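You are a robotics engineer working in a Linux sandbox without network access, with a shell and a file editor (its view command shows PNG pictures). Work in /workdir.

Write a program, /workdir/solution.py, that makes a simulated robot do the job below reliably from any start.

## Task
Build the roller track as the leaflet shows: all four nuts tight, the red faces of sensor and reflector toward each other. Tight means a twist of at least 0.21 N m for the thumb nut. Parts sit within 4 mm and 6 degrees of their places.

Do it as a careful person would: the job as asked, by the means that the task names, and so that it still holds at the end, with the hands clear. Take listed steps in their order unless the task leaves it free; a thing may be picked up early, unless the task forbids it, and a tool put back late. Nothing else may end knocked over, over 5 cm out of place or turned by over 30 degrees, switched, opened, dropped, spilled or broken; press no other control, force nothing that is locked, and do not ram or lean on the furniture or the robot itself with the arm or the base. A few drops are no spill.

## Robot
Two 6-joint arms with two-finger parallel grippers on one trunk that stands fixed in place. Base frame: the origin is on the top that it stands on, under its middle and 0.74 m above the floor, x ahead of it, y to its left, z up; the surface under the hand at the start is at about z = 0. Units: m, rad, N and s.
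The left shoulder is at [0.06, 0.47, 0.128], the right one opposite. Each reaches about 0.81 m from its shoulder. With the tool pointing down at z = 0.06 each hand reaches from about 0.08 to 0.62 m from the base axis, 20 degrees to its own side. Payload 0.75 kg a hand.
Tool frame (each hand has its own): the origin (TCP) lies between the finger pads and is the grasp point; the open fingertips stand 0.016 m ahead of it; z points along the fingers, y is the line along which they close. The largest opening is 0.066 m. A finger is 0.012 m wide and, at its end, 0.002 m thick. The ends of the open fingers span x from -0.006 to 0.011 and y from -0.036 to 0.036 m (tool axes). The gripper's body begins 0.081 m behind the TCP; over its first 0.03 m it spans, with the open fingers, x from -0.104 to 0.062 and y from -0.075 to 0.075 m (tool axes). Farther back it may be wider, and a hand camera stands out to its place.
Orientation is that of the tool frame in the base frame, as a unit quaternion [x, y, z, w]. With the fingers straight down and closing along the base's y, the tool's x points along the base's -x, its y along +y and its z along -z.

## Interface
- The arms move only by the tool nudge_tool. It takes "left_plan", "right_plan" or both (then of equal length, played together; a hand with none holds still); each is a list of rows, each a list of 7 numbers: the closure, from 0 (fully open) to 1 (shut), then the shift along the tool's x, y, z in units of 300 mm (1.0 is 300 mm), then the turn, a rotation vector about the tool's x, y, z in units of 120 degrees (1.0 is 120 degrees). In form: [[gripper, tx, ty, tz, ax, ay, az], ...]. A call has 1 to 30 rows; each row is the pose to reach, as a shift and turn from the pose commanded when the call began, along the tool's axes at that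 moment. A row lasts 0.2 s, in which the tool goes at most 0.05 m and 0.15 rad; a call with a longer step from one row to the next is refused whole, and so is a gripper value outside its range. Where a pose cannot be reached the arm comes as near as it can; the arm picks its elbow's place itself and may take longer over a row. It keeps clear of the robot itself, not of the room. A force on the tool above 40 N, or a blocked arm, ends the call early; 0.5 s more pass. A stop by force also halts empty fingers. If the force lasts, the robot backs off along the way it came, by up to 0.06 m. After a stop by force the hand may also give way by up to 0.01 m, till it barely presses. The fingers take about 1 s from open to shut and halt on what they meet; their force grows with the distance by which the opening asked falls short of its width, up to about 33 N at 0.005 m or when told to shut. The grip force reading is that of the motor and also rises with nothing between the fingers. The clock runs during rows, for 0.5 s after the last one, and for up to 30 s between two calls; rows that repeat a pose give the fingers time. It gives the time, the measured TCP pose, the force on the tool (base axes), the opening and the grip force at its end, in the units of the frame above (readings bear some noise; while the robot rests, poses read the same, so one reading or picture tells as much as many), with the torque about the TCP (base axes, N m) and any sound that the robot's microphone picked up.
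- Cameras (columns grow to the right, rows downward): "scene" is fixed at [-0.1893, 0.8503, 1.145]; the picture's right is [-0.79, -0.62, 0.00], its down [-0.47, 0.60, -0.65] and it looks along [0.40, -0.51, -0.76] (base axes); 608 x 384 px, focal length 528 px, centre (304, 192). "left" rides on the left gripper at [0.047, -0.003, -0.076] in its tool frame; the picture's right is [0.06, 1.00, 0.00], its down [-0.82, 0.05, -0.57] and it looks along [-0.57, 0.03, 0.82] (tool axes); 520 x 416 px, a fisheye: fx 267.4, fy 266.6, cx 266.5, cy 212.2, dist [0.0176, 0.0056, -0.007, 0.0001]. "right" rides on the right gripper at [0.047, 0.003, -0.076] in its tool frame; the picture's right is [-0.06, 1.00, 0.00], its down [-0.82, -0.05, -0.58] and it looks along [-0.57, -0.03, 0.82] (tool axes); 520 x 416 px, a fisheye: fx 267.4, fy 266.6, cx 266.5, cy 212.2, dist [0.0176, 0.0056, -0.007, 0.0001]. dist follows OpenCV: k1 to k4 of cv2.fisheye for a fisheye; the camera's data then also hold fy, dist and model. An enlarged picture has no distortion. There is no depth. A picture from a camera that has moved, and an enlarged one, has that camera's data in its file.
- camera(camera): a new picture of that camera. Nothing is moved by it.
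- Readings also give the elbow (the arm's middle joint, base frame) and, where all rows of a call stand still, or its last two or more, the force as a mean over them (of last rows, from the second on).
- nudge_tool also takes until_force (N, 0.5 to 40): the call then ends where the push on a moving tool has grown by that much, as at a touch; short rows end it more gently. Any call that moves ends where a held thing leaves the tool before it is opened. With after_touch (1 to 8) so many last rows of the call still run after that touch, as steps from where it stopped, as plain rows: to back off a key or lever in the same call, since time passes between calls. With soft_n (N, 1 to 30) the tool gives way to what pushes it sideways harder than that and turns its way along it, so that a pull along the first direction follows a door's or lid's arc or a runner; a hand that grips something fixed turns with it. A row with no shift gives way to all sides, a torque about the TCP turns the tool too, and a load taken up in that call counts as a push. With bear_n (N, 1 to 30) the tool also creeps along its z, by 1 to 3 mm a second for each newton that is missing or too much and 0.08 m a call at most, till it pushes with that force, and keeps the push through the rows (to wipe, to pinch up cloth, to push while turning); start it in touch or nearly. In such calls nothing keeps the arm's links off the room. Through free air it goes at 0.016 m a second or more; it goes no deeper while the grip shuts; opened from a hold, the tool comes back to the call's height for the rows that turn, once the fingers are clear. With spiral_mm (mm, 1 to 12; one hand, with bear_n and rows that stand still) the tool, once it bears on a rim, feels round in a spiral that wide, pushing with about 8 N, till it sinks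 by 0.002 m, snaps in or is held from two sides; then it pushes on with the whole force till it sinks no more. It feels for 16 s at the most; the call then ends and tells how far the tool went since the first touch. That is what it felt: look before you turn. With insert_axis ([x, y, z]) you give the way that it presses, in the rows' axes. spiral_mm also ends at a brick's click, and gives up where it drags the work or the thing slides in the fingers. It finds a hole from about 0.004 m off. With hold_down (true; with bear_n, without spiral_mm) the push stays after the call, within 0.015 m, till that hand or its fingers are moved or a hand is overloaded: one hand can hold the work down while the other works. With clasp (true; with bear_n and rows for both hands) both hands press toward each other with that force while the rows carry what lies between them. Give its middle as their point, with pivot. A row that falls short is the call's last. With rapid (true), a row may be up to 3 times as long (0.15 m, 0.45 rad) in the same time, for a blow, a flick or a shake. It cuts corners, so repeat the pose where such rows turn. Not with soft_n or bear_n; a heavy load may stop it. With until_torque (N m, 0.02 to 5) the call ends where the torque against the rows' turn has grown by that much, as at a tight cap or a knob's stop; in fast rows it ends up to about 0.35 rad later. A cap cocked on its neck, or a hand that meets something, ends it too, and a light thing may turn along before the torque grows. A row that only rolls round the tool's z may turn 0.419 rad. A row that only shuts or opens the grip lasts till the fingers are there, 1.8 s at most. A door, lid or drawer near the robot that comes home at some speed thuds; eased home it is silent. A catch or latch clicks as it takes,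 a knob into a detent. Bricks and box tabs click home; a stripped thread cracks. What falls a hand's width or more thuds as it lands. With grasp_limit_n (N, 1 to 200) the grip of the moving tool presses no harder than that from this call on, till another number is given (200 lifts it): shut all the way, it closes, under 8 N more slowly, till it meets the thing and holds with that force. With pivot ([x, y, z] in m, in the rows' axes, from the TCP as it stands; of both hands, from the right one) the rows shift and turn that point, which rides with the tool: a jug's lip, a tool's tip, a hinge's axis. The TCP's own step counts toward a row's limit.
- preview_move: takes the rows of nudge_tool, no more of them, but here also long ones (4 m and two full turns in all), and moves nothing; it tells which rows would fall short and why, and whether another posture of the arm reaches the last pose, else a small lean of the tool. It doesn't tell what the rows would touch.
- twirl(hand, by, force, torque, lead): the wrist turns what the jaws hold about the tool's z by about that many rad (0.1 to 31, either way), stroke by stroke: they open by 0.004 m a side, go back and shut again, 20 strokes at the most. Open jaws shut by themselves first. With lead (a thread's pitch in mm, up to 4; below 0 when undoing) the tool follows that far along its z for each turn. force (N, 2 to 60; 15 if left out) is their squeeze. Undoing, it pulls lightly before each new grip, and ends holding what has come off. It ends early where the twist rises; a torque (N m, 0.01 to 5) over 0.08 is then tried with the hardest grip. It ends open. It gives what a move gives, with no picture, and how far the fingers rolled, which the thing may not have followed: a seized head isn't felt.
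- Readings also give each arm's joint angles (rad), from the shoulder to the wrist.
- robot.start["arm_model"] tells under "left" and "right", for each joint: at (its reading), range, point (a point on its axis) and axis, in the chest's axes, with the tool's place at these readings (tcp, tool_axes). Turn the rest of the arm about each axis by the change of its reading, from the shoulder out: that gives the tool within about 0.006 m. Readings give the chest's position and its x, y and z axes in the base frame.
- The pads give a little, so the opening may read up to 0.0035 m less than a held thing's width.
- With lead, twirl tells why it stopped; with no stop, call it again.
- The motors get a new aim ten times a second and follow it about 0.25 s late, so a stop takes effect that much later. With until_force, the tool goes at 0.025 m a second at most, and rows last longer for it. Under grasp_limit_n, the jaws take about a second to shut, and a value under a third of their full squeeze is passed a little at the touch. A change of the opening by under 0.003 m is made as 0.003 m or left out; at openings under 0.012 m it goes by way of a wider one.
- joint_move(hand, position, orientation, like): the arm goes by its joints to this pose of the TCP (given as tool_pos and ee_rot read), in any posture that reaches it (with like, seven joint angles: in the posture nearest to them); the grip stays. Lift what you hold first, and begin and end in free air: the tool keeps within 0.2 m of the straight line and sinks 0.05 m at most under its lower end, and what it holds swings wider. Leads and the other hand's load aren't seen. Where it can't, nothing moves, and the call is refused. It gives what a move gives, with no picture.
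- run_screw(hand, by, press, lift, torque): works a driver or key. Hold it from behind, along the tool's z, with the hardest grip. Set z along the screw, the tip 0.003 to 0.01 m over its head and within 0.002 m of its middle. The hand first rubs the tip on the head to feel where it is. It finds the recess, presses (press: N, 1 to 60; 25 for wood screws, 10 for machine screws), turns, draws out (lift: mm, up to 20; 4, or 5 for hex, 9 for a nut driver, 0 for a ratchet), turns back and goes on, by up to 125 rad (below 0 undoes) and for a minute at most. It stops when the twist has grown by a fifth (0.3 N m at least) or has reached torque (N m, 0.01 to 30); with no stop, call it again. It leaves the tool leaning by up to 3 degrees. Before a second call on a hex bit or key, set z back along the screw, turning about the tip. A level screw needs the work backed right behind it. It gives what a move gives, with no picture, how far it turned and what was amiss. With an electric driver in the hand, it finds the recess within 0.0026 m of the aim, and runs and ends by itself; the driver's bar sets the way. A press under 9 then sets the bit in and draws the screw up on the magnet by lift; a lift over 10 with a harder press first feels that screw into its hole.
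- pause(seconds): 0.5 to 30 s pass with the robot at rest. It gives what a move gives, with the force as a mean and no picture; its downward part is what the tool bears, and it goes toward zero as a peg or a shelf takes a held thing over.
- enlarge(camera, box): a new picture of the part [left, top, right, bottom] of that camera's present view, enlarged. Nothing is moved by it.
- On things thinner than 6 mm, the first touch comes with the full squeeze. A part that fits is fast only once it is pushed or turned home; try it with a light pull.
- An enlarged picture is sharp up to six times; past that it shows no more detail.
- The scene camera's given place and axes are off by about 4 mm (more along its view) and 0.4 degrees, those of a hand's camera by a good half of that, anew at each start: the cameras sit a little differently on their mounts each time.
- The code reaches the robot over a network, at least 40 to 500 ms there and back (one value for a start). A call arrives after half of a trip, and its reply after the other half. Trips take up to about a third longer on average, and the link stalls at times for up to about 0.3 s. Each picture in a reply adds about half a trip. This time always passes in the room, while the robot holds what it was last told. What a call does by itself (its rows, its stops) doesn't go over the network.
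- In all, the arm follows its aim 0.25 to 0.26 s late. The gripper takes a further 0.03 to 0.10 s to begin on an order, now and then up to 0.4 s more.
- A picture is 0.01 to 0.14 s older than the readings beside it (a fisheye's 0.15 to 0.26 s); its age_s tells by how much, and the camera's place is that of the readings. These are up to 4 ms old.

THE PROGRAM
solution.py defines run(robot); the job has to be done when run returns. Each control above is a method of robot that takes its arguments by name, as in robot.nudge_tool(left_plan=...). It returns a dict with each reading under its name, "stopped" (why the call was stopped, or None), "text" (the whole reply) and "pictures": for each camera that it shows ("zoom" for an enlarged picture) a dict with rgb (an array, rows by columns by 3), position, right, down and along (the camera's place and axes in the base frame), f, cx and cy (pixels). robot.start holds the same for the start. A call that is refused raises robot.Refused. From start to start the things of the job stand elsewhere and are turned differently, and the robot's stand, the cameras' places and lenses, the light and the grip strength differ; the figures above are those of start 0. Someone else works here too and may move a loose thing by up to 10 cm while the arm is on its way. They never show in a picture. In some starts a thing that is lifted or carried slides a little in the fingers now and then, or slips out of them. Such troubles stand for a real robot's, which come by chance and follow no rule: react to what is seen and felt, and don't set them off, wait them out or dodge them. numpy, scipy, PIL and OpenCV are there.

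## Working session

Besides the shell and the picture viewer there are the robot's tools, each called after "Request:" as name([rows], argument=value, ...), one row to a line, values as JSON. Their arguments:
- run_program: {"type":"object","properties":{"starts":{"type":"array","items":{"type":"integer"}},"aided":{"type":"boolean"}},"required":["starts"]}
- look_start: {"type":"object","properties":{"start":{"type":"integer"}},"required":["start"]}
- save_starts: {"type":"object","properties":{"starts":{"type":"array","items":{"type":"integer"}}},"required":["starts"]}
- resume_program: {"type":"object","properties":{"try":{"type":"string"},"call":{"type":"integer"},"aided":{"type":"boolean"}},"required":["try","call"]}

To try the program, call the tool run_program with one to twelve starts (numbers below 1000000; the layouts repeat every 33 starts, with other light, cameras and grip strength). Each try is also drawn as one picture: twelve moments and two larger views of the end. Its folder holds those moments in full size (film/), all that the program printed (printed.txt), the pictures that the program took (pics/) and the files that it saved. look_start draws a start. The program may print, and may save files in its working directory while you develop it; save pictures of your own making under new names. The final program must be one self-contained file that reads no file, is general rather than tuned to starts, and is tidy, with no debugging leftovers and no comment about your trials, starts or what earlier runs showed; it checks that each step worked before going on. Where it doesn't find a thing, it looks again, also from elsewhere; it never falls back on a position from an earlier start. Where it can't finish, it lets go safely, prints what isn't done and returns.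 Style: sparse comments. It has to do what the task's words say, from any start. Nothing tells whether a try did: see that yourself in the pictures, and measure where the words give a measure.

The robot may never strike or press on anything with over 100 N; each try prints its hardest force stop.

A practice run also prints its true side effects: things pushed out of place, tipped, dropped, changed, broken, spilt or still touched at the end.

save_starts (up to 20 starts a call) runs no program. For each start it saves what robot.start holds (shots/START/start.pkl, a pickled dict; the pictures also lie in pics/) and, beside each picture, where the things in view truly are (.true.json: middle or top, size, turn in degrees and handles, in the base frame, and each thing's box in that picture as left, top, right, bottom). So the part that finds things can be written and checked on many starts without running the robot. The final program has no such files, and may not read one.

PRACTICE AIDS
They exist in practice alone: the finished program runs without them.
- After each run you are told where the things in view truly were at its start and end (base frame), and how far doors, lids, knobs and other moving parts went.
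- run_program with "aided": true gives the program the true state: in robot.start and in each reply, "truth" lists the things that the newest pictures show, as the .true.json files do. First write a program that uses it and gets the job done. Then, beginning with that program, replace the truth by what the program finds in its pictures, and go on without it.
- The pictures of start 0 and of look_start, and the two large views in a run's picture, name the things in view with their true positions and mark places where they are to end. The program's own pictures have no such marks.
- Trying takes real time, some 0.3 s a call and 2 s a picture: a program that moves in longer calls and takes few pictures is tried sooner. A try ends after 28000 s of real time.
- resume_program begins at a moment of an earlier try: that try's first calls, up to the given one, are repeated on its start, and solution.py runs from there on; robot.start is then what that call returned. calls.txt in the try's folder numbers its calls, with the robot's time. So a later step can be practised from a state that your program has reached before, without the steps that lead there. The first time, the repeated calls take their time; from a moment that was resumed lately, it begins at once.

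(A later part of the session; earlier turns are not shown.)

```bash
cd /workdir && cat src/f_plan.py
```

```text
# ----------------------------------------------------------------- planning

CRUISE = 0.11
NUT_WIDTH, NUT_OPENING, NUT_RUN, PITCH, STROKE = 0.031, 0.043, 0.007, 0.00125, 2.8
CAMERA, SIGHT = np.array([0.047, 0, -0.076]), np.array([-0.57, 0, 0.82])
PIN_TOP = 0.026
PINS = [(x, y) for x in (0.168, 0.188) for y in (0.088, -0.088)] + [(0.207, 0.035), (0.207, -0.035)]
# Heights of the fingertips over a part's underside, the best first, and places along the part.
HOLDS = {"rail": ((0.012, 0.021, 0.03), (0, 0.024, 0.048)), "strip": ((0.005,), (0, 0.024, 0.048)),
         "roller": ((0.006,), (0, 0.03, 0.045)), "brake roller": ((0.006,), (0, 0.03, 0.045)), "nut": ((0.005,), (0,)),
         "end stop": ((0.03, 0.042, 0.052), (0, 0.02)), "sensor": ((0.04, 0.052, 0.062), (0,)), "reflector": ((0.04, 0.052, 0.062), (0,))}


def hover(x, y, z, yaw=0.0, tilt=0.0):
    return planar(x, y, z, yaw) @ rot_y(PI - tilt)


def hand_shape():
    """Points on one finger of the shut hand, and points on the hand's body, in the tool frame."""
    finger = []
    for h in (0, 0.006, 0.012, 0.02, 0.028, 0.037, 0.047, 0.058, 0.072):
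        x0, x1 = (np.interp(h, (0, 0.02, 0.04, 0.06), x) for x in ((-0.001, -0.011, -0.022, -0.03), (0.009, 0.0125, 0.017, 0.028)))
        for y in (0.082 * h, min(0.0012 + 0.45 * h, 0.027)):
            finger += [(x, y, TIP[2] - h) for x in np.linspace(x0, x1, int((x1 - x0) / (0.006 + 0.1 * h)) + 2)]
    body = [lattice(*box, 0.026) for box in (((-0.036, -0.076, -0.105), (0.03, 0.076, -0.077)), ((0.04, -0.011, -0.105), (0.063, 0.011, -0.072)),
                                             ((-0.104, -0.03, -0.145), (-0.04, 0.03, -0.095)))]
    return np.array(finger), np.concatenate(body)


FINGER, BODY = hand_shape()


def joints(arm, q):
    """Where shoulder, elbow and wrist are, and the tool's pose."""
    q = q + arm.offsets
    T = forward(arm.side, q)
    elbow = apply(pose(shoulder(arm.side)) @ rot_z(-arm.side * q[0]) @ rot_y(q[1]), [CRANK, 0, UPPER])
    return shoulder(arm.side), elbow, apply(T, [0, 0, -HAND]), T


def beam(a, b, radius):
    x = unit(b - a)
    y = unit(np.cross(x, [0.01, 0.02, 1]))
    return pose(a, np.c_[x, y, np.cross(x, y)]), -np.full(3, radius), np.array([norm(b - a) + radius, radius, radius])


def arm_boxes(arm):
    root, elbow, wrist, T = joints(arm, arm.q)
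    hand = T, np.array([-0.104, -0.076, -0.2]), np.array([0.063, 0.076, 0.016])
    return [beam(root, elbow, 0.05), beam(elbow, wrist, 0.045), hand]


class Space:
    """The room that one arm has among the things of the cell."""

    def __init__(self, cell, arm, other=None, without=None):
        self.cell, self.arm = cell, arm
        big = np.full(3, 2.0)
        self.boxes = cell.furniture() + [(shift(z=-2), -big, big), (shift(y=cell.side - 2.03), -big, big), (shift(cell.wall + 2), -big, big)]
        self.boxes += [post(cell.plate, x, y, 0.004, STUD_TOP) for x, y in STUDS] + [post(cell.plate, x, y, 0.003, PIN_TOP) for x, y in PINS]
        self.boxes += [post(np.eye(4), 0, 0, 0.025, 1.5), post(np.eye(4), 0, 0, 0.05, 0.04)]
        self.boxes += [box for part in cell.parts if part is not without for box in part.boxes()]
        self.boxes += arm_boxes(other) if other else []
        self.bases = [post(np.eye(4), *shoulder(side)[:2], 0.06, 0.18) for side in (1, -1)]

    def gap(self, points, radii, boxes):
        """The least distance of balls from the boxes and from the clutter."""
        middle = points.mean(0)
        near = distances(middle[None], boxes)[:, 0] < norm(points - middle).max() + 0.08
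        gaps = distances(points, [box for box, keep in zip(boxes, near) if keep] or boxes[:1]).min(0)
        cells = np.clip(np.round((points[:, :2] - self.cell.grid.low) / self.cell.grid.cell).astype(int), 0, np.array(self.cell.room.shape) - 1)
        room = self.cell.room[cells[:, 0], cells[:, 1]]
        return (np.minimum(gaps, np.maximum(room, points[:, 2] - np.interp(room, (-0.025, -0.012), (0.095, 0.062)))) - radii).min()

    def clearance(self, q, opening, load=None):
        """How far the arm, with the points of its load, keeps from everything."""
        root, elbow, wrist, T = joints(self.arm, q)
        finger = FINGER + [0, opening / 2, 0]
        groups = [(finger, 0.0), (finger * [1, -1, 1], 0.0), (BODY, 0.004)] + ([] if load is None else [(load, 0.0)])
        points = apply(T, np.concatenate([group for group, _ in groups]))
        radii = np.concatenate([np.full(len(group), radius) for group, radius in groups])
        links = np.r_[np.linspace(root, elbow, 7)[3:], np.linspace(elbow, wrist, 9)[1:], np.linspace(wrist, apply(T, [0, 0, -0.13]), 3)[1:]]
        return min(self.gap(points, radii, self.boxes + self.bases), self.gap(links, 0.05, self.boxes))

    def free(self, q0, q1, opening, load, margin):
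        a, b = forward(self.arm.side, q0), forward(self.arm.side, q1)
        n = int(max(norm(a[:3, 3] - b[:3, 3]) / 0.025, np.abs(q1 - q0).max() / 0.1)) + 2
        return all(self.clearance(q0 + (q1 - q0) * t, opening, load) > margin for t in sorted(np.arange(1, n) / n, key=lambda t: abs(t - 0.5)))

    def route(self, q0, q1, opening, load=None):
        """Joint targets that lead from q0 to q1 through free air, or None."""
        margin = min(0.012, self.clearance(q0, opening, load) - 0.002, self.clearance(q1, opening, load) - 0.002)
        if self.free(q0, q1, opening, load, margin):
            return [q1]
        rng = np.random.default_rng(0)
        vias = []
        for i in range(240):
            t, width = rng.uniform(0.15, 0.85), 0.1 + i / 240
            q = q0 + (q1 - q0) * t + rng.normal(size=6) * width * [0.4, 0.4, 0.4, 0.2, 0.4, 1.5] + np.array([0, -0.3, 0, 0, 0, 0]) * width
            if np.all(q > Q_LOW + 0.05) and np.all(q < Q_HIGH - 0.05) and self.clearance(q, opening, load) > 0.02:
                vias.append(q)
        first, second = [], []
        for q in sorted(vias, key=lambda q: norm(q - q0) + norm(q - q1))[:80]:
            legs = self.free(q0, q, opening, load, margin), self.free(q, q1, opening, load, margin)
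            if all(legs):
                return [q, q1]
            first, second = first + [q] * legs[0], second + [q] * legs[1]
        for a, b in itertools.product(first[:8], second[:8]):
            if self.free(a, b, opening, load, margin):
                return [a, b, q1]
        return None

    def stroke(self, T, grip):
        """How far the hand can turn a nut that stands at T clockwise, with room to open its fingers."""
        last = None
        for turn in np.arange(0, STROKE + 0.1, 0.2):
            q = self.arm.solve(T @ rot_z(-turn) @ grip, 0.06)
            if q is None or (last is not None and np.abs(q - last).max() > 0.5) or self.clearance(q, NUT_OPENING) < 0.007:
                return turn - 0.2
            last = q
        return STROKE

    def strokes(self, T):
        """The best way to run down the nut that stands at T: merit, its pose at the start of a stroke, grip, stroke, way there."""
        best = None
        for tilt in np.radians([0, 7, -7, 14, -14, 22, -22, 30, -30, 40]):
            grip = shift(z=0.006) @ rot_y(PI - tilt) @ shift(*-TIP)
            for yaw in np.arange(0, 2 * PI, 0.2):
                if best is None or best[0] < STROKE - 4 * abs(tilt):
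                    stroke = self.stroke(T @ rot_z(yaw), grip)
                    better = stroke > 0.5 and (best is None or stroke - 4 * abs(tilt) > best[0])
                    way = better and self.access(T @ rot_z(yaw) @ grip, 0.02, 0.045, NUT_OPENING)
                    if way:
                        best = stroke - 4 * abs(tilt), T @ rot_z(yaw), grip, stroke, Reach(T @ rot_z(yaw) @ grip, 0.026, way[0], NUT_OPENING, 0)
        return best

    def access(self, T, rise, lift, opening, load=None):
        """The way from T straight up by rise and on up by lift in all: its top pose and its cost, or None."""
        arm = self.arm
        ends = [arm.solve(shift(z=z) @ T, 0.04) for z in (0, rise)]
        if any(q is None for q in ends):
            return None
        least = 1.0
        for z in np.linspace(0, rise, int(rise / 0.02) + 2):
            q = arm.solve(shift(z=z) @ T)
            least = min(least, -1 if q is None else self.clearance(q, opening))
            if least < 0.0015:
                return None
        inward = unit((shoulder(arm.side) - T[:3, 3]) * [1, 1, 0])
        for pull in (0, 0.015, 0.03, 0.06, -0.03):
            top = pose(inward * pull + UP * max(lift, rise)) @ T
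            way = [arm.solve(blend(shift(z=rise) @ T, top, t), 0.03) for t in (1, 0.66, 0.33)]
            if all(q is not None and self.clearance(q, opening, load if pull else None) > 0.002 for q in way):
                if self.clearance(way[0], MAX_OPENING, load) > 0.004:
                    stretch = ramp(min(q[2] for q in ends), 1.3, 0.8)
                    limit = ramp(min(np.minimum(q - Q_LOW, Q_HIGH - q)[3:].min() for q in ends), 0.3, 0.0)
                    return top, 1.5 * stretch ** 2 + limit + 2 * ramp(least, 0.004, 0.0015) + 10 * abs(pull)
        return None


class Grip:
    """A way to hold a part: the tool's pose in the part's frame. It may tilt along the pads and lean a little across them."""

    def __init__(self, part, height, along, turn, tilt, lean):
        across = part.kind != "nut" and abs(np.sin(turn)) > 0.5
        self.width = NUT_WIDTH if part.kind == "nut" else part.size[0 if across else 1]
        self.height = height
        self.T = planar(along, 0, height, turn) @ rot_x(lean) @ rot_y(PI - tilt) @ shift(*-TIP)
        self.load = apply(inv(self.T), part.points)
        self.cost = (tilt / 0.45) ** 2 + 0.7 * HOLDS[part.kind][0].index(height) + across + 25 * abs(lean)
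        if part.round:
            caps = unit(apply(inv(self.T), [(-ROLLER_BODY, 0, 0.028), (ROLLER_BODY, 0, 0.028)]) - CAMERA)
            self.cost += (along / 0.05) ** 2 + 1.5 * ((caps @ SIGHT)[caps[:, 0].argmax()] < np.cos(0.72))
        else:
            self.cost += (along / 0.024) ** 2

    def holds(self, opening):
        return -0.0055 < opening - self.width < 0.0035


@functools.cache
def grips(kind):
    heights, places = HOLDS[kind]
    count = {"nut": 6, "sensor": 4, "reflector": 4}.get(kind, 2)
    choices = (heights, sorted({*places, *np.negative(places)}), np.arange(count) * 2 * PI / count,
               np.radians([0, 8, -8, 16, -16, 25, -25, 35, -35, 45, 54, 62]), (0.0,) if "roller" in kind or kind == "nut" else (0.0, 0.07, -0.07))
    part = Part(kind, np.eye(4))
    found = [Grip(part, *choice) for choice in itertools.product(*choices)]
    return sorted((grip for grip in found if grip.cost < 8.5), key=lambda grip: grip.cost)


class Reach:
    """How an arm gets at a part in a given pose: tool pose, straight rise, pose to travel from, finger opening, cost."""

    def __init__(self, T, rise, top, opening, cost):
        self.T, self.rise, self.top, self.opening, self.cost = T, rise, top, opening, cost


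def reach(space, part, T, grip, rise=None, leans=(0.0,)):
    """The best way to come at the part lying at T with that grip. The hand may lean aside by one of the leans."""
    rise = part.size[2] - grip.height + 0.012 if rise is None else rise
    pivot = ROLLER_RADIUS if part.round else grip.height
    best = None
    for lean in leans:
        axis = grip.T[:3, 1]
        tool = T @ shift(z=pivot) @ exp6(np.r_[0, 0, 0, lean * np.cross(axis, UP)]) @ shift(z=-pivot) @ grip.T
        for margin in (0.006, 0.004):
            extra = (lean / 0.12) ** 2 * (0.3 if part.round else 1) + 300 * (0.006 - margin)
            if best is None or extra < best.cost:
                opening = grip.width + 2 * margin + 2 * max(0, abs(lean) - 0.08) * (part.size[2] - grip.height) * (not part.round)
                way = space.access(tool, rise, CRUISE - apply(T, part.points)[:, 2].min(), opening, grip.load)
                if way and (best is None or way[1] + extra < best.cost):
                    best = Reach(tool, rise, way[0], opening, way[1] + extra)
    return best


class Seat:
    """The place of a part on the plate. Below the level mouth it is caught by studs, pins or slots."""

    def __init__(self, kind, T, mouth, name):
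        self.kind, self.T, self.mouth, self.name = kind, T, mouth, name
        self.part = None
        self.turned = 0.0
        self.done = False

    def poses(self):
        """The poses of the part that fill the seat equally well."""
        count = {"sensor": 1, "reflector": 1, "nut": 12}.get(self.kind, 2)
        return [self.T @ rot_z(2 * PI * i / count) for i in range(count)]


RAIL_TOP = PLATE_TOP + SIZES["rail"][2]
STRIP_TOP = RAIL_TOP + SIZES["strip"][2]
AXLE = 0.042


def seats():
    """The leaflet's steps in their order, in the plate's frame."""
    sides = (("far", 0.088), ("near", -0.088))
    found = [Seat("rail", shift(0, y, PLATE_TOP), STUD_TOP, name + " rail") for name, y in sides]
    found += [Seat("brake roller" if i == 3 else "roller", planar(x, 0, AXLE - ROLLER_RADIUS, PI / 2), RAIL_TOP, "roller %d" % (i + 1))
              for i, x in enumerate(SLOTS)]
    found += [Seat("strip", shift(0, y, RAIL_TOP), STUD_TOP, name + " strip") for name, y in sides]
    found += [Seat("nut", shift(x, y, STRIP_TOP), STUD_TOP, "nut %d" % (i + 1)) for i, (x, y) in enumerate(STUDS)]
    return found + [Seat("end stop", planar(0.207, 0, PLATE_TOP, PI / 2), PIN_TOP, "end stop"),
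                    Seat("sensor", planar(0.178, 0.088, PLATE_TOP, PI), PIN_TOP, "sensor"),
                    Seat("reflector", shift(0.178, -0.088, PLATE_TOP), PIN_TOP, "reflector")]


class Move:
    """One carry: the arm takes the part with the grip and sets it down at T, which is its seat or a spot on the bench."""

    def __init__(self, arm, part, grip, take, T, put, cost, seat=None):
        self.arm, self.part, self.grip, self.take, self.T, self.put, self.cost, self.seat = arm, part, grip, take, T, put, cost, seat
        self.origin = part.T


LEANS = (0.0, 0.1, -0.1, 0.2, -0.2)


class Planner:
    def __init__(self, cell, arms):
        self.cell, self.arms = cell, arms

    def takes(self, part, T, pairs):
        """Yields (arm, grip, reach) for those of the (arm, grip) pairs with which the part can be taken at T."""
        spaces = {arm: Space(self.cell, arm, without=part) for arm in self.arms}
        for arm, grip in pairs:
            way = reach(spaces[arm], part, T, grip, leans=LEANS + (0.35, -0.35) * part.round)
            if way:
                yield arm, grip, way

    def seating(self, arm, part, grip, seat):
        """The best pose in the seat for that grip, and the way to it."""
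        space = Space(self.cell, arm, without=part)
        options = []
        for early in (0,) if part.kind == "nut" else (0, 0.005, 0.012, 0.02, 0.03):
            for T in seat.poses() if not options and (early == 0 or early < 0.55 * (seat.mouth - seat.T[2, 3])) else []:
                T = shift(z=early) @ self.cell.plate @ T
                way = reach(space, part, T, grip, seat.mouth + 0.007 - T[2, 3], LEANS if part.round else (0.0,))
                stroke = space.stroke(shift(z=NUT_RUN) @ T, grip.T) if way and part.kind == "nut" else STROKE
                if way and stroke > 0.7:
                    way.cost += (1 + 50 * early) * (early > 0) + 2 * ramp(stroke, 2.4, 0.6)
                    options.append((T, way))
        return min(options, key=lambda option: option[1].cost, default=None)

    def pairs(self, part, T):
        return [(arm, grip) for grip in grips(part.kind) for arm in self.arms if norm(T[:3, 3] - shoulder(arm.side)) < 0.82]

    def direct(self, part, seat):
        best = None
        for arm, grip, take in self.takes(part, part.T, self.pairs(part, part.T)):
            if best and grip.cost > best.cost:
                break
            option = self.seating(arm, part, grip, seat)
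            if option and (best is None or grip.cost + take.cost + option[1].cost < best.cost):
                best = Move(arm, part, grip, take, *option, grip.cost + take.cost + option[1].cost, seat)
        return best

    def spots(self, part, near):
        """Free places on the bench for a part, nearest to the point near first."""
        cell = self.cell
        boxes = Space(cell, self.arms[0], without=part).boxes
        boxes = [box for box in boxes if apply(box[0], box[2])[2] > 0.001]
        taken = cell.footprint(boxes, 0.0) | (cell.room < 0)
        room = cv2.distanceTransform(np.uint8(~taken), cv2.DIST_L2, 5) * cell.grid.cell
        outline = lattice(part.low * [1, 1, 0], part.high * [1, 1, 0], 0.02)[:, :2]
        places = cell.grid.xy[3::7, 3::7].reshape(-1, 2)
        found = []
        for yaw in np.arange(0, PI if part.kind != "nut" else 0.1, PI / 6):
            cells = np.round((places[:, None] + outline @ rot_z(yaw)[:2, :2].T - cell.grid.low) / cell.grid.cell).astype(int)
            cells = np.clip(cells, 0, np.array(room.shape) - 1)
            gap = room[cells[..., 0], cells[..., 1]].min(1)
            cost = norm(places - near) * 10 + 2 * ramp(gap, 0.045, 0.015)
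            found += [(c, planar(*p, 0, yaw)) for c, p in zip(cost[gap > 0.015], places[gap > 0.015])]
        return [T for _, T in sorted(found, key=lambda f: f[0])]

    def aside(self, part, seat):
        """A carry to a spot on the bench from which the part can be brought into its seat."""
        goal = self.cell.plate @ seat.T
        takes = {arm: list(itertools.islice(self.takes(part, part.T, [p for p in self.pairs(part, part.T) if p[0] is arm]), 8)) for arm in self.arms}
        ends = {}
        for arm in self.arms:
            options = ((grip, self.seating(arm, part, grip, seat)) for a, grip in self.pairs(part, goal) if a is arm)
            ends[arm] = [(grip, option[1].cost) for grip, option in itertools.islice((o for o in options if o[1]), 12)]
        best = None
        for first, second in itertools.product(self.arms, repeat=2):
            if not takes[first] or not ends[second]:
                continue
            floor = min(grip.cost + way.cost for _, grip, way in takes[first]) + min(grip.cost + cost for grip, cost in ends[second])
            near = np.array([0.17, 0.0]) if first is not second else (shoulder(first.side)[:2] + part.T[:2, 3] + goal[:2, 3]) / 3
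            spaces = [Space(self.cell, arm, without=part) for arm in (first, second)]
            for spot in self.spots(part, near)[:60]:
                if best and best.cost < floor + 0.6:
                    break
                for T in (spot, spot @ rot_z(PI)) if part.kind in ("sensor", "reflector") else (spot,):
                    onward = next((grip.cost + cost + way.cost for grip, cost in sorted(ends[second], key=lambda e: e[0].cost + e[1])[:6]
                                   for way in [reach(spaces[1], part, T, grip)] if way), None)
                    for _, grip, take in takes[first] if onward is not None else []:
                        cost = grip.cost + take.cost + onward
                        put = reach(spaces[0], part, T, grip) if best is None or cost < best.cost else None
                        if put and (best is None or cost + put.cost < best.cost):
                            best = Move(first, part, grip, take, T, put, cost + put.cost)
        return best

    def next_move(self, parts, seat, detour=2.5):
        """The best carry that brings one of the parts into the seat or toward it."""
        moves = [move for part in parts for move in [self.direct(part, seat)] if move]
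        if min((move.cost for move in moves), default=99) > detour:
            for part in parts:
                move = self.aside(part, seat)
                if move:
                    move.cost += detour
                    moves.append(move)
        return min(moves, key=lambda move: move.cost, default=None)
```

```bash
cd /workdir && cat src/g_job.py; cat devmain.py spy.py
```

```text
# ------------------------------------------------------------------ the job

# How far below the mouth of its seat a part is checked on its way down, and the offsets (mm) with which it is tried.
LEVELS = {"rail": (0.007, 0.018, 0.04, 0.08), "strip": (0.007, 0.017, 0.08), "roller": (0.007, 0.017, 0.08), "brake roller": (0.007, 0.017, 0.08),
          "nut": (0.005,), "end stop": (0.007, 0.08), "sensor": (0.007, 0.08), "reflector": (0.007, 0.08)}
TRIES = ((0, 0),) * 4 + ((1.1, 0), (-1.1, 0), (0, 1.1), (0, -1.1), (0, 0), (2.3, 0), (-2.3, 0), (1.2, 1.4), (-1.2, -1.4), (1.2, -1.4), (-1.2, 1.4), (0, 0))
TIGHT, SNUG = 0.36, 0.16


class Lost(Failed):
    """A part is not where it was taken to be."""

    def __init__(self, part):
        super().__init__("the %s is not where it should be" % part.kind)
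        self.part = part


def note(*words):
    pass


class Job:
    def __init__(self, robot):
        self.robot = robot
        self.arms = [Arm(robot, "left"), Arm(robot, "right")]
        self.calibration = Calibration(self.arms)
        self.seats = seats()
        self.cell = self.taken = self.current = self.lost = None
        self.searches = 0

    # ---- moving and looking

    def other(self, arm):
        return self.arms[arm is self.arms[0]]

    def space(self, arm, without=None):
        return Space(self.cell, arm, self.other(arm), arm.held[0] if arm.held else without)

    def move(self, arm, path, opening=None, **options):
        stopped = arm.follow(path, opening, **options)
        if stopped:
            raise Failed("the %s arm was stopped: %s" % (arm.name, stopped))

    def travel(self, arm, T, opening=None):
        """Goes to T through free air."""
        goal = arm.solve(T)
        load = apply(inv(arm.held[1]), arm.held[0].points) if arm.held else None
        route = None if goal is None else self.space(arm).route(arm.q, goal, max(arm.opening, opening or 0), load)
        if route is None:
            raise Failed("there is no free way for the %s arm" % arm.name)
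        path = [q for a, b in zip([arm.q] + route, route) for q in arm.sweep(a, b)]
        self.move(arm, path, opening, rest=2)

    def park(self, arm):
        T = hover(0.3, 0.45 * arm.side, 0.26)
        if norm(arm.tool[:3, 3] - T[:3, 3]) > 0.03:
            self.travel(arm, T)

    def withdraw(self, arm):
        """Lifts the hand with its load straight up, as far as it is among things."""
        points = apply(inv(arm.held[1]), arm.held[0].points) if arm.held else TIP[None]
        inward = unit((shoulder(arm.side) - arm.tool[:3, 3]) * [1, 1, 0])
        for _ in range(8):
            goals = [pose(0.02 * UP + pull * inward) @ arm.tool for pull in (0, 0.008, 0.02, -0.015)]
            goals = [T for T in goals if arm.solve(T) is not None]
            if apply(arm.tool, points)[:, 2].min() > CRUISE - 0.01 or not goals:
                break
            arm.follow(arm.line(goals[0], 0.01), free=False)

    def nearest(self, point):
        return min(self.arms, key=lambda arm: norm(shoulder(arm.side) - point))

    def look(self, arm):
        return View(arm, self.robot.camera(camera=arm.name)["pictures"][arm.name])

    def look_from(self, arm, poses):
        """A view from the first of the poses that the arm can get to, or None."""
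        space = self.space(arm)
        for T in poses:
            q = arm.solve(T, 0.03)
            if q is not None and space.clearance(q, MAX_OPENING) > 0.015 and space.route(arm.q, q, MAX_OPENING):
                self.travel(arm, T, MAX_OPENING)
                return self.look(arm)
        return None

    def boxes(self, without=None):
        return [box for part in self.cell.parts if part is not without for box in part.boxes()]

    # ---- getting to know the cell

    def find_plate(self):
        views = [View(arm, self.robot.start["pictures"][arm.name]) for arm in self.arms]
        for x, y in ((0.31, 0.14), (0.3, 0.25), (0.25, 0.15)):
            for arm in self.arms:
                self.move(arm, arm.sweep(arm.q, arm.solve(hover(x, y * arm.side, 0.27))), MAX_OPENING, rest=2)
                views.append(self.look(arm))
                arm.bench = bench_colour([view.rgb for view in views if view.arm is arm])
            for view in views[:-5:-1]:
                self.calibration.add(view)
            if self.calibration.records:
                return views
        raise Failed("the base plate was not found")

    def calibrate(self, arm):
        """Views of the plate from many postures."""
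        views, s = [], arm.side
        for dx, dy, z, yaw, tilt in ((-0.03, 0.1, 0.2, -90, 8), (0.015, 0.1, 0.14, -130, 0), (-0.07, 0.06, 0.14, -45, 0),
                                     (-0.05, 0.05, 0.15, 30, 0), (-0.12, 0.1, 0.2, 0, -10), (-0.02, 0.08, 0.17, -20, 20)):
            x, y = self.calibration.x[:2]
            view = self.look_from(arm, [hover(x + dx, y - 0.03 + s * (dy + extra), z, np.radians(yaw) * s, np.radians(tilt))
                                        for extra in np.arange(0, 0.4, 0.02)])
            if view:
                self.calibration.add(view)
                views.append(view)
        return views

    def overview(self, arm, offset=0.0):
        """Views of the arm's half of the bench."""
        x, y = self.calibration.x[:2] + offset
        views = []
        for dx, dy, z, tilt in ((-0.17, 0.17, 0.27, 0), (0, 0.2, 0.27, 0), (0.11, 0.22, 0.31, 10), (0.14, 0.42, 0.3, 8), (0, 0.42, 0.28, 0), (-0.14, 0.42, 0.28, 0)):
            shifts = [d for e in np.arange(0, 0.4, 0.02) for d in ((0, e), (e, 0), (-e, 0))]
            views.append(self.look_from(arm, [hover(max(x + dx, 0.17) + ex, y + arm.side * (dy + ey), z, 0, np.radians(tilt)) for ex, ey in shifts]))
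        self.park(arm)
        return [view for view in views if view]

    def survey(self):
        views = self.find_plate()
        self.cell = Cell(self.calibration.plate)
        self.cell.leaflet = shift(self.cell.plate[0, 3] + 0.11, self.cell.plate[1, 3] - 0.05)
        self.park(self.arms[1])
        for arm in self.arms:
            views += self.calibrate(arm) + self.overview(arm)
        for view in views:
            view.update()
        self.cell = Cell(self.calibration.plate)
        self.cell.find_furniture(views)
        self.cell.find_parts(views)
        self.cell.find_clutter()

    def search(self, kind, place=None):
        """Looks for a missing part: first round the place where it was, then all over the bench."""
        views, found = [], []
        self.searches += 1
        if place is not None:
            arm = self.nearest(place)
            self.park(self.other(arm))
            inward = unit((shoulder(arm.side) - place) * [1, 1, 0])
            for dx, dy in ((0.07, 0.06), (0.07, -0.06), (-0.05, 0.0)):
                frame = planar(*place[:2], 0, np.arctan2(-inward[1], -inward[0]))
                views.append(self.look_from(arm, [frame @ hover(dx - back, dy, z, 0, tilt) for back in np.arange(0, 0.3, 0.03)
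                                                  for z, tilt in ((0.2, 0.0), (0.25, 0.0), (0.2, 0.25))]))
            views = [view for view in views if view]
            found = self.cell.find_parts(views, 0.55) if views else []
        if self.cell.missing(kind):
            for arm in self.arms:
                self.park(self.other(arm))
                views += self.overview(arm, 0.035 * np.array([np.cos(2.4 * self.searches), np.sin(2.4 * self.searches)]))
            found += self.cell.find_parts(views)
        for part in found:
            part.refound = True
            note("found", part.kind, np.round(part.middle, 3), round(part.belief, 2))

    # ---- taking and setting down

    def fit(self, part, view, prior):
        starts = [part.T @ rot_z(a) for a in (np.arange(4) * PI / 12 if part.kind == "nut" else [0.0])]
        return max((Fit([view], part.edges, T, prior + wobble(view, T), (9, 6, 4, 2.5), self.boxes(part)) for T in starts), key=lambda fit: fit.merit)

    def refine(self, part, view, distance):
        """Updates the pose of a part at rest from a view. False if the view doesn't show it there."""
        fit = self.fit(part, view, resting(part, distance, min(0.15, distance / part.high[0])))
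        note("refine", part.kind, fit.seen, round(fit.score, 2), np.round(log6(inv(part.T) @ fit.T) * 1e3, 1))
        if fit.score > (0.25 if part.refound else 0.4) and fit.support > 8:
            part.T = fit.T
            return True
        return False

    def read_face(self, part):
        """Looks at a sensor or reflector from the side to tell which face is the red one."""
        arm = self.nearest(part.middle)
        self.park(self.other(arm))
        for distance in (0.07, 0.1, 0.13):
            poses = [planar(*part.T[:2, 3], 0, yaw_of(part.T) + side + turn) @ hover(-distance, 0, z, 0, tilt)
                     for tilt in (0, 0.3, 0.6) for turn in (0, 0.6, -0.6) for side in (-PI / 2, PI / 2) for z in (0.13, 0.17)]
            view = self.look_from(arm, poses)
            if view and self.refine(part, view, 0.003) and face_red(part, [view]):
                return True
        return False

    def way_to(self, arm, part, grip):
        way = reach(self.space(arm, part), part, part.T, grip, leans=LEANS + (0.35, -0.35) * part.round)
        if way is None:
            raise Failed("the %s can't be gripped as planned" % part.kind)
        return way

    def take(self, move):
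        arm, part, grip = move.arm, move.part, move.grip
        self.park(self.other(arm))
        self.travel(arm, move.take.top, MAX_OPENING)
        if not self.refine(part, self.look(arm), 0.003):
            raise Lost(part)
        way = self.way_to(arm, part, grip)
        self.move(arm, arm.line(shift(z=way.rise) @ way.T), way.opening + 0.012, rest=2)
        if not self.refine(part, self.look(arm), 0.0015):
            raise Lost(part)
        way = move.take = self.way_to(arm, part, grip)
        self.move(arm, arm.line(shift(z=way.rise - 0.004) @ way.T), way.opening, rest=2)
        self.move(arm, arm.line(way.T, 0.015), rest=2)
        error = log6(inv(way.T) @ arm.tool)
        arm.grip(0.0)
        note("grip", np.round(error * 1e3, 1), np.round(log6(inv(way.T) @ arm.tool) * 1e3, 1), arm.opening)
        if not grip.holds(arm.opening):
            self.let_go(arm, way)
            raise Lost(part)
        self.taken, move.origin = grip.T @ exp6(error * [1, 0, 1, 0, 1, 0]), part.T
        arm.held = part, self.taken
        self.move(arm, arm.line(shift(z=way.rise) @ way.T, 0.02))
        self.move(arm, arm.line(way.top), rest=2)
        self.in_hand(arm)

    def let_go(self, arm, way):
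        arm.grip(way.opening)
        arm.held = None
        self.move(arm, arm.line(shift(z=way.rise) @ arm.tool, 0.02), free=False)
        self.move(arm, arm.line(way.top), MAX_OPENING, rest=2)

    def in_hand(self, arm):
        """Measures how the part lies in the fingers."""
        if not self.current.grip.holds(arm.opening):
            raise Failed("the %s has slipped" % arm.held[0].kind)
        (part, held), view = arm.held, self.look(arm)
        fit, slid = in_fingers(part, self.taken, view, held)
        note("in hand", part.kind, fit.seen, round(fit.score, 2), "SLID" * slid, np.round(log6(self.taken @ inv(view.tool) @ fit.T) * 1e3, 1))
        if fit.score > 0.3:
            arm.held = part, inv(fit.T) @ view.tool
            self.taken = arm.held[1] if slid else self.taken
        part.T = view.tool @ inv(arm.held[1])
        return view

    def carry(self, move, way):
        """Brings the part over a place."""
        arm = move.arm
        T = way.top @ inv(move.grip.T) @ arm.held[1]
        self.travel(arm, T if arm.solve(T, 0.02) is not None and move.seat else way.top)

    def put_down(self, move, T, way):
        """Sets the held part on the bench at T."""
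        arm, part = move.arm, move.part
        self.carry(move, way)
        for z in (0.012, -0.0015):
            self.in_hand(arm)
            goal = shift(z=z) @ way.T @ inv(move.grip.T) @ arm.held[1]
            if arm.solve(goal) is None:
                goal = shift(z=z + T[2, 3] - apply(way.T @ inv(arm.held[1]), part.points)[:, 2].min()) @ way.T
            self.move(arm, arm.line(goal, 0.03 if z > 0 else 0.006), free=z > 0, rest=2)
        part.T = self.cell.lay(part, arm.tool @ inv(arm.held[1]))
        self.let_go(arm, way)

    # ---- fitting

    def sight(self, move):
        """Measures the held part and the plate in one view. Gives the pose that the part is to get, in that view's terms."""
        view, plate = self.in_hand(move.arm), self.cell.plate
        fit = Fit([view], plate_edges, plate, wobble(view, plate, 0.001, 0.003), (5, 3, 2), self.boxes())
        note("  plate", fit.seen, round(fit.score, 2), np.round(((fit.T @ inv(plate) @ move.T)[:3, 3] - move.T[:3, 3]) * 1e3, 1))
        return fit.T @ inv(plate) @ move.T if fit.support > 20 and fit.score > 0.5 else move.T

    def enter(self, move, offset, drifts):
        """Lowers the held part from above its seat, level by level. False if it hangs; where it landed then goes into drifts."""
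        arm, part = move.arm, move.part
        depth = move.seat.mouth - move.T[2, 3]
        ends = np.outer([1, -1], [0.9 * part.high[0], 0, 0])
        self.move(arm, arm.line(shift(z=depth + 0.02) @ move.T @ arm.held[1]), free=False, rest=2)
        goal = self.sight(move)

        def target(z):
            return shift(z=z) @ goal @ offset @ arm.held[1], inv(arm.held[1])[:3, 3], max(0.03, part.high[0])
        arm.approach(*target(depth + 0.003))
        note("  above", np.round(apply(inv(shift(z=depth) @ goal) @ arm.tool @ inv(arm.held[1]), ends) - ends, 4).ravel() * 1e3)
        for level in LEVELS[part.kind]:
            z = max(depth - level, -0.001)
            for push in range(3):
                if arm.creep(*target(z)):
                    return False
                goal = self.sight(move)
                height = apply(inv(goal) @ part.T, ends)[:, 2].max()
                note("  level", level, np.round(apply(inv(shift(z=z) @ goal) @ part.T, ends) - ends, 4).ravel() * 1e3, arm.force)
                drift = log6(inv(goal @ offset) @ part.T) * [1, 1, 0, 0, 0, 1]
                if part.kind == "nut" and self.catch_thread(arm, shift(z=NUT_RUN) @ goal):
                    return True
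                if part.kind != "nut" and height < max(z, 0) + (0.0035 if z > 0 else 0.002):
                    break
                if part.kind == "nut" or height > depth - 0.0025:
                    drifts.append(drift)
                    return False
                if push == 2 or height > z + 0.008:
                    return False
        return True

    def insert(self, move):
        arm, part, seat = move.arm, move.part, move.seat
        self.carry(move, move.put)
        drifts = [np.zeros(6)]
        for x, y in TRIES:
            if self.enter(move, shift(x / 1000, y / 1000) @ exp6(-np.mean(drifts, axis=0)), drifts):
                break
        else:
            raise Failed("the %s doesn't go into its place" % seat.name)
        self.occupy(move)
        self.let_go(arm, move.put)
        self.confirm(arm, seat)

    def occupy(self, move):
        part, seat = move.part, move.seat
        part.T = self.cell.plate @ min(seat.poses(), key=lambda T: norm(log6(inv(self.cell.plate @ T) @ move.T)))
        part.T = shift(z=NUT_RUN * (part.kind == "nut")) @ part.T
        part.fitted, seat.part = True, part

    def catch_thread(self, arm, T):
        """Gives the nut on the stud's tip a first turn. True if it then stands a light pull."""
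        grip = arm.held[1]
        self.move(arm, arm.arc(shift(z=-0.001) @ T, grip, 0, max(min(self.space(arm).stroke(T, grip), 2.0), 0.4)), free=False)
        before = arm.tool
        self.move(arm, arm.line(shift(z=0.009) @ before, 0.004), free=False)
        note("  pull up", np.round((arm.tool - before)[:3, 3] * 1e3, 1), arm.force)
        return arm.tool[2, 3] - before[2, 3] < 0.0047

    def confirm(self, arm, seat):
        """Checks that the part just let go sits in its seat. If it doesn't, it counts as a loose part again."""
        part, seated = seat.part, seat.part.T
        view, best = self.look(arm), None
        for turn in (None, 0.0, 1.2):
            if turn is not None:
                view = self.look_from(arm, [planar(*seated[:2, 3], 0, a) @ hover(-back, 0, 0.17, 0, tilt) for tilt in (0, 0.3, 0.6)
                                            for back in (0.02, 0.06) for a in turn - arm.side * np.array([0.8, 0.2, 1.4, -0.4])])
            if view:
                near, far = self.fit(part, view, resting(part, 0.0015, 0.01 + 0.1 * (part.kind == "nut"))), self.fit(part, view, spread(*[0.006] * 3, 1e-3, 0.08, 0.08))
                fit = far if far.merit > near.merit + 0.1 * near.seen + 2 else near
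                off = norm(apply(fit.T, part.points) - apply(seated, part.points)).max() if part.kind != "nut" else norm(fit.T[:3, 3] - seated[:3, 3])
                note("confirm", part.kind, near.seen, round(near.score, 2), round(far.score, 2), fit is far, np.round(log6(inv(seated) @ fit.T) * 1e3, 1))
                if fit.score > 0.3 and off < 0.004:
                    break
                best = fit if fit.score > (best.score if best else 0.4) else best
        else:
            part.fitted, seat.part = False, None
            if best is None:
                raise Lost(part)
            part.T = best.T
            raise Failed("the %s doesn't sit right" % seat.name)
        if part.kind in ("sensor", "reflector") and self.read_face(part) and part.T[:3, 1] @ seated[:3, 1] < 0:
            part.fitted, seat.part = False, None
            raise Failed("the %s faces the wrong way" % seat.name)
        seat.done = part.kind != "nut"

    def stroke(self, arm, T, grip, span, slowly, wary):
        """Turns the gripped nut from T and goes back with open fingers. Gives the angle turned and the twist met."""
        if slowly:
            twists = [0.0]
            for angle in np.arange(0.04, min(span, 0.9), 0.04):
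                step = arm.arc(T, grip, angle, angle)[0] - arm.arc(T, grip, 0, angle - 0.04)[-1]
                stopped = arm.send([arm.command + step] * 2)
                twists.append(arm.twist)
                if stopped or min(twists[-2:]) > TIGHT or (angle > 0.22 and max(twists[-2:]) < 0.15):
                    break
            twist = np.minimum(twists[1:], twists[:-1]).max()
            note("    pull", np.round(np.array(twists) * 100))
        else:
            twist = SNUG if arm.follow(arm.arc(T, grip, 0, span), free=False, until_torque=0.14 if wary else 0.3) else arm.twist
        angle = wrap(yaw_of(T) - yaw_of(arm.tool @ inv(grip)) - 1) + 1
        note("  stroke", round(angle, 2), round(twist, 2), arm.opening, arm.force, np.round(((arm.tool @ inv(grip))[:3, 3] - T[:3, 3]) * 1e3, 1))
        arm.grip(NUT_OPENING)
        self.move(arm, arm.arc(T, grip, angle, 0))
        return angle, twist

    def screw(self, seat):
        """Runs a nut down its stud and pulls it tight."""
        part = seat.part
        plans = [(plan, arm) for arm in self.arms for plan in [Space(self.cell, arm, without=part).strokes(shift(z=NUT_RUN) @ self.cell.plate @ seat.T)] if plan]
        if not plans:
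            raise Failed("there is no room to turn " + seat.name)
        (_, T, grip, span, way), arm = max(plans, key=lambda option: option[0][0])
        note("  screw", arm.name, "tilt", round(np.degrees(np.arccos(-grip[2, 2]))), "span", span)
        self.park(self.other(arm))
        self.travel(arm, way.top, MAX_OPENING)
        if self.refine(part, self.look(arm), 0.0015):
            T = shift(*part.T[:2, 3] - T[:2, 3]) @ T
        self.move(arm, arm.line(shift(z=0.02) @ T @ grip), NUT_OPENING, rest=2)
        self.move(arm, arm.line(T @ grip, 0.01), rest=2)
        slowly, pulls = False, 0
        for _ in range(int(130 / span)):
            arm.grip(0.0)
            if abs(arm.opening - NUT_WIDTH) > 0.005:
                raise Failed("the grip on %s missed" % seat.name)
            if seat.turned > 55 and not slowly:  # it spins below its thread: lift it to the thread's start
                seat.turned = 0.0
            down = min(seat.turned * PITCH / (2 * PI), NUT_RUN)
            angle, twist = self.stroke(arm, shift(z=-down) @ T, grip, span, slowly, seat.turned > 30)
            part.T = shift(z=NUT_RUN - down) @ self.cell.plate @ seat.T
            pulls += slowly and twist > 0.8 * TIGHT
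            seat.done = slowly and (twist > TIGHT or pulls >= 3)
            seat.turned, slowly = seat.turned + max(angle, 0.3), twist >= SNUG
            if seat.done:
                break
        note("  turned", seat.turned)
        self.let_go(arm, way)
        if not seat.done:
            raise Failed("%s doesn't get tight" % seat.name)

    # ---- the steps

    def carry_out(self, move):
        note("==", move.arm.name, move.part.kind, "->", move.seat.name if move.seat else np.round(move.T[:2, 3], 3), round(move.cost, 1),
             "tilt", round(np.degrees(np.arccos(-move.grip.T[2, 2]))))
        self.current = move
        self.take(move)
        if move.seat:
            self.insert(move)
        else:
            self.put_down(move, move.T, move.put)

    def in_the_way(self):
        frame = [(self.cell.plate, PLATE_LOW + [0.004, 0.004, 0], PLATE_HIGH + [-0.004, -0.004, 0.1])]
        return [part for part in self.cell.parts if not part.fitted and distances(apply(part.T, part.points), frame).min() < 0]

    def step(self, seat):
        """Does the next thing that brings the seat nearer to being done."""
        if seat.part:
            return self.screw(seat) if seat.kind == "nut" else self.confirm(self.current.arm, seat)
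        planner = Planner(self.cell, self.arms)
        for part in self.in_the_way():
            move = planner.aside(part, next(other for other in self.seats if other.kind == part.kind and not other.part))
            if move:
                return self.carry_out(move)
        parts = [part for part in self.cell.parts if part.kind == seat.kind and not part.fitted]
        for part in parts:
            part.faced = part.faced or self.read_face(part)
            if not part.faced:
                raise Lost(part)
        if not parts:
            self.search(seat.kind)
            raise Failed("a %s was not in sight" % seat.kind)
        move = planner.next_move(parts, seat)
        if move is None:
            raise Failed("no way was found to fit the " + seat.name)
        self.carry_out(move)

    def recover(self):
        """Gets the hands empty and clear after a step went wrong, and looks for a part that got lost."""
        move = self.current
        for arm in self.arms:
            if arm.held and not move.grip.holds(arm.opening):
                move.part.T, arm.held = arm.tool @ inv(arm.held[1]), None
                if move.seat and norm((move.part.T - move.T)[:2, 3]) < 0.01:
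                    self.occupy(move)
                else:
                    self.lost = move.part
            if not arm.held and arm.closure > 0.9:
                arm.grip(max(arm.opening, move.grip.width) + 0.012)
            self.withdraw(arm)
            if arm.held:
                self.put_down(move, move.origin, move.take)
        if self.lost:
            lost, self.lost = self.lost, None
            self.cell.parts.remove(lost)
            self.search(lost.kind, lost.middle)

    def build(self):
        for seat in self.seats:
            problem, setbacks = None, 0
            while not seat.done:
                try:
                    checkpoint(self)
                    if problem:
                        self.recover()
                    problem = None
                    self.step(seat)
                except Failed as failure:
                    note("FAILED", failure)
                    problem, setbacks = failure, setbacks + 1
                    self.lost = getattr(failure, "part", self.lost)
                    if setbacks > 6:
                        raise
def run(robot):
    import traceback
    job=start_job(robot,RESUME)
    try:
        if not RESUME:
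            job.survey(); note('parts',len(job.cell.parts))
        else:
            for s in job.seats:
                s.__dict__.setdefault('turned',0.); s.__dict__.setdefault('done',s.part is not None)
            for p in job.cell.parts: p.__dict__.setdefault('refound',False)
            job.__dict__.setdefault('searches',0); job.__dict__.setdefault('current',None); job.__dict__.setdefault('lost',None)
        job.build()
    except Exception as e:
        note(traceback.format_exc()[-700:]); print('EXC',repr(e))
    try:
        for arm in job.arms: job.park(arm)
    except Exception as e: print('PARK',repr(e))
    print([s.name for s in job.seats if not s.done],sum('FAILED' in l for l in LOG))
    finish()
import pickle as _pickle, time as _time, os as _os, sys as _sys
np.set_printoptions(suppress=True,linewidth=200,precision=3)
class Spy:
    def __init__(s,robot,n=0):
        s.robot=robot; s.start=robot.start; s.Refused=robot.Refused; s.log=[]; s.n=n; s.pics=0; s.t=0
    def __getattr__(s,name):
        if name.startswith('_'): raise AttributeError(name)
        f=getattr(s.robot,name)
        def call(**kw):
            s.n+=1
            r=f(**kw); s.t=r.get('time_s',s.t)
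            s.log.append((s.n,name,kw,{k:v for k,v in r.items() if k!='pictures'}))
            if r.get('stopped'): note('!',name,str(r['stopped'])[:160])
            return r
        return call
T0=_time.time(); SPY=None; LOG=[]; VIEWS=[]
def note(*w):
    LOG.append('%d %s'%(SPY.n if SPY else 0,' '.join(str(x) for x in w)))
    with open('log.txt','a') as f: f.write(LOG[-1]+'\n')
_CL=('Job','Arm','Calibration','Cell','Part','Seat','Grid','Grip','Move','Reach')
def _flat(o,memo):
    if isinstance(o,Spy): return ('@robot',)
    n=type(o).__name__
    if n in _CL or n=='View':
        if id(o) in memo: return ('@ref',id(o))
        memo[id(o)]=1
        return ('@obj',id(o),n,{k:_flat(v,memo) for k,v in o.__dict__.items() if not(n=='View' and k in('rgb','image','free')) and not(n=='Grid' and k=='xy')})
    if isinstance(o,list): return ['@list']+[_flat(x,memo) for x in o]
    if isinstance(o,tuple): return ('@tuple',)+tuple(_flat(x,memo) for x in o)
    if isinstance(o,dict): return ('@dict',)+tuple((_flat(k,memo),_flat(v,memo)) for k,v in o.items())
    return o
def _unflat(o,memo,robot):
    if isinstance(o,list): return [_unflat(x,memo,robot) for x in o[1:]]
    if isinstance(o,tuple):
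        if o[0]=='@robot': return robot
        if o[0]=='@ref': return memo[o[1]]
        if o[0]=='@tuple': return tuple(_unflat(x,memo,robot) for x in o[1:])
        if o[0]=='@dict': return {_unflat(k,memo,robot):_unflat(v,memo,robot) for k,v in o[1:]}
        x=object.__new__(globals()[o[2]]); memo[o[1]]=x
        for k,v in o[3].items(): setattr(x,k,_unflat(v,memo,robot))
        if o[2]=='Cell': x.grid=Cell(x.plate0 if hasattr(x,'plate0') else shift(0,x.grid.low[1]+.8)).grid; x.grid.xy=x.grid.xy[:x.floor.shape[0],:x.floor.shape[1]]
        return x
    return o
def checkpoint(job):
    import gzip
    with gzip.open('cp_%d.pkl'%SPY.n,'wb',1) as f: _pickle.dump(_flat(job,{}),f)
def restore(f,robot):
    import gzip
    return _unflat(_pickle.load(gzip.open(f,'rb')),{},robot)
def start_job(robot,resume=None):
    global SPY
    SPY=Spy(robot,int(resume.split('_')[-1][:-4]) if resume else 0)
    if resume:
        job=restore(resume,SPY)
        if 'left_tool_pos' in robot.start:
            for a in job.arms: a.read(robot.start)
    else: job=Job(SPY)
    look=Job.look
    def logged(self,arm):
        v=look(self,arm); SPY.pics+=1
        VIEWS.append(dict(n=SPY.n,arm=arm.name,q=v.q,opening=v.opening,rgb=v.rgb,focal=v.focal,centre=v.centre,dist=v.dist,on_tool=v.on_tool,offsets=arm.offsets,mount=arm.mount,bench=arm.bench,
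            held=arm.held and (arm.held[0].kind,arm.held[1]),parts=self.cell and [(p.kind,p.T,p.fitted) for p in self.cell.parts],plate=self.calibration.plate,truth=SPY.log[-1][3].get('truth')))
        return v
    Job.look=logged
    return job
def finish():
    _pickle.dump(SPY.log,open('calls.pkl','wb')); _pickle.dump(VIEWS,open('views.pkl','wb'))
    print('calls',SPY.n,'pics',SPY.pics,'t',SPY.t,'real',round(_time.time()-T0),'cpu',round(_time.process_time()))
```

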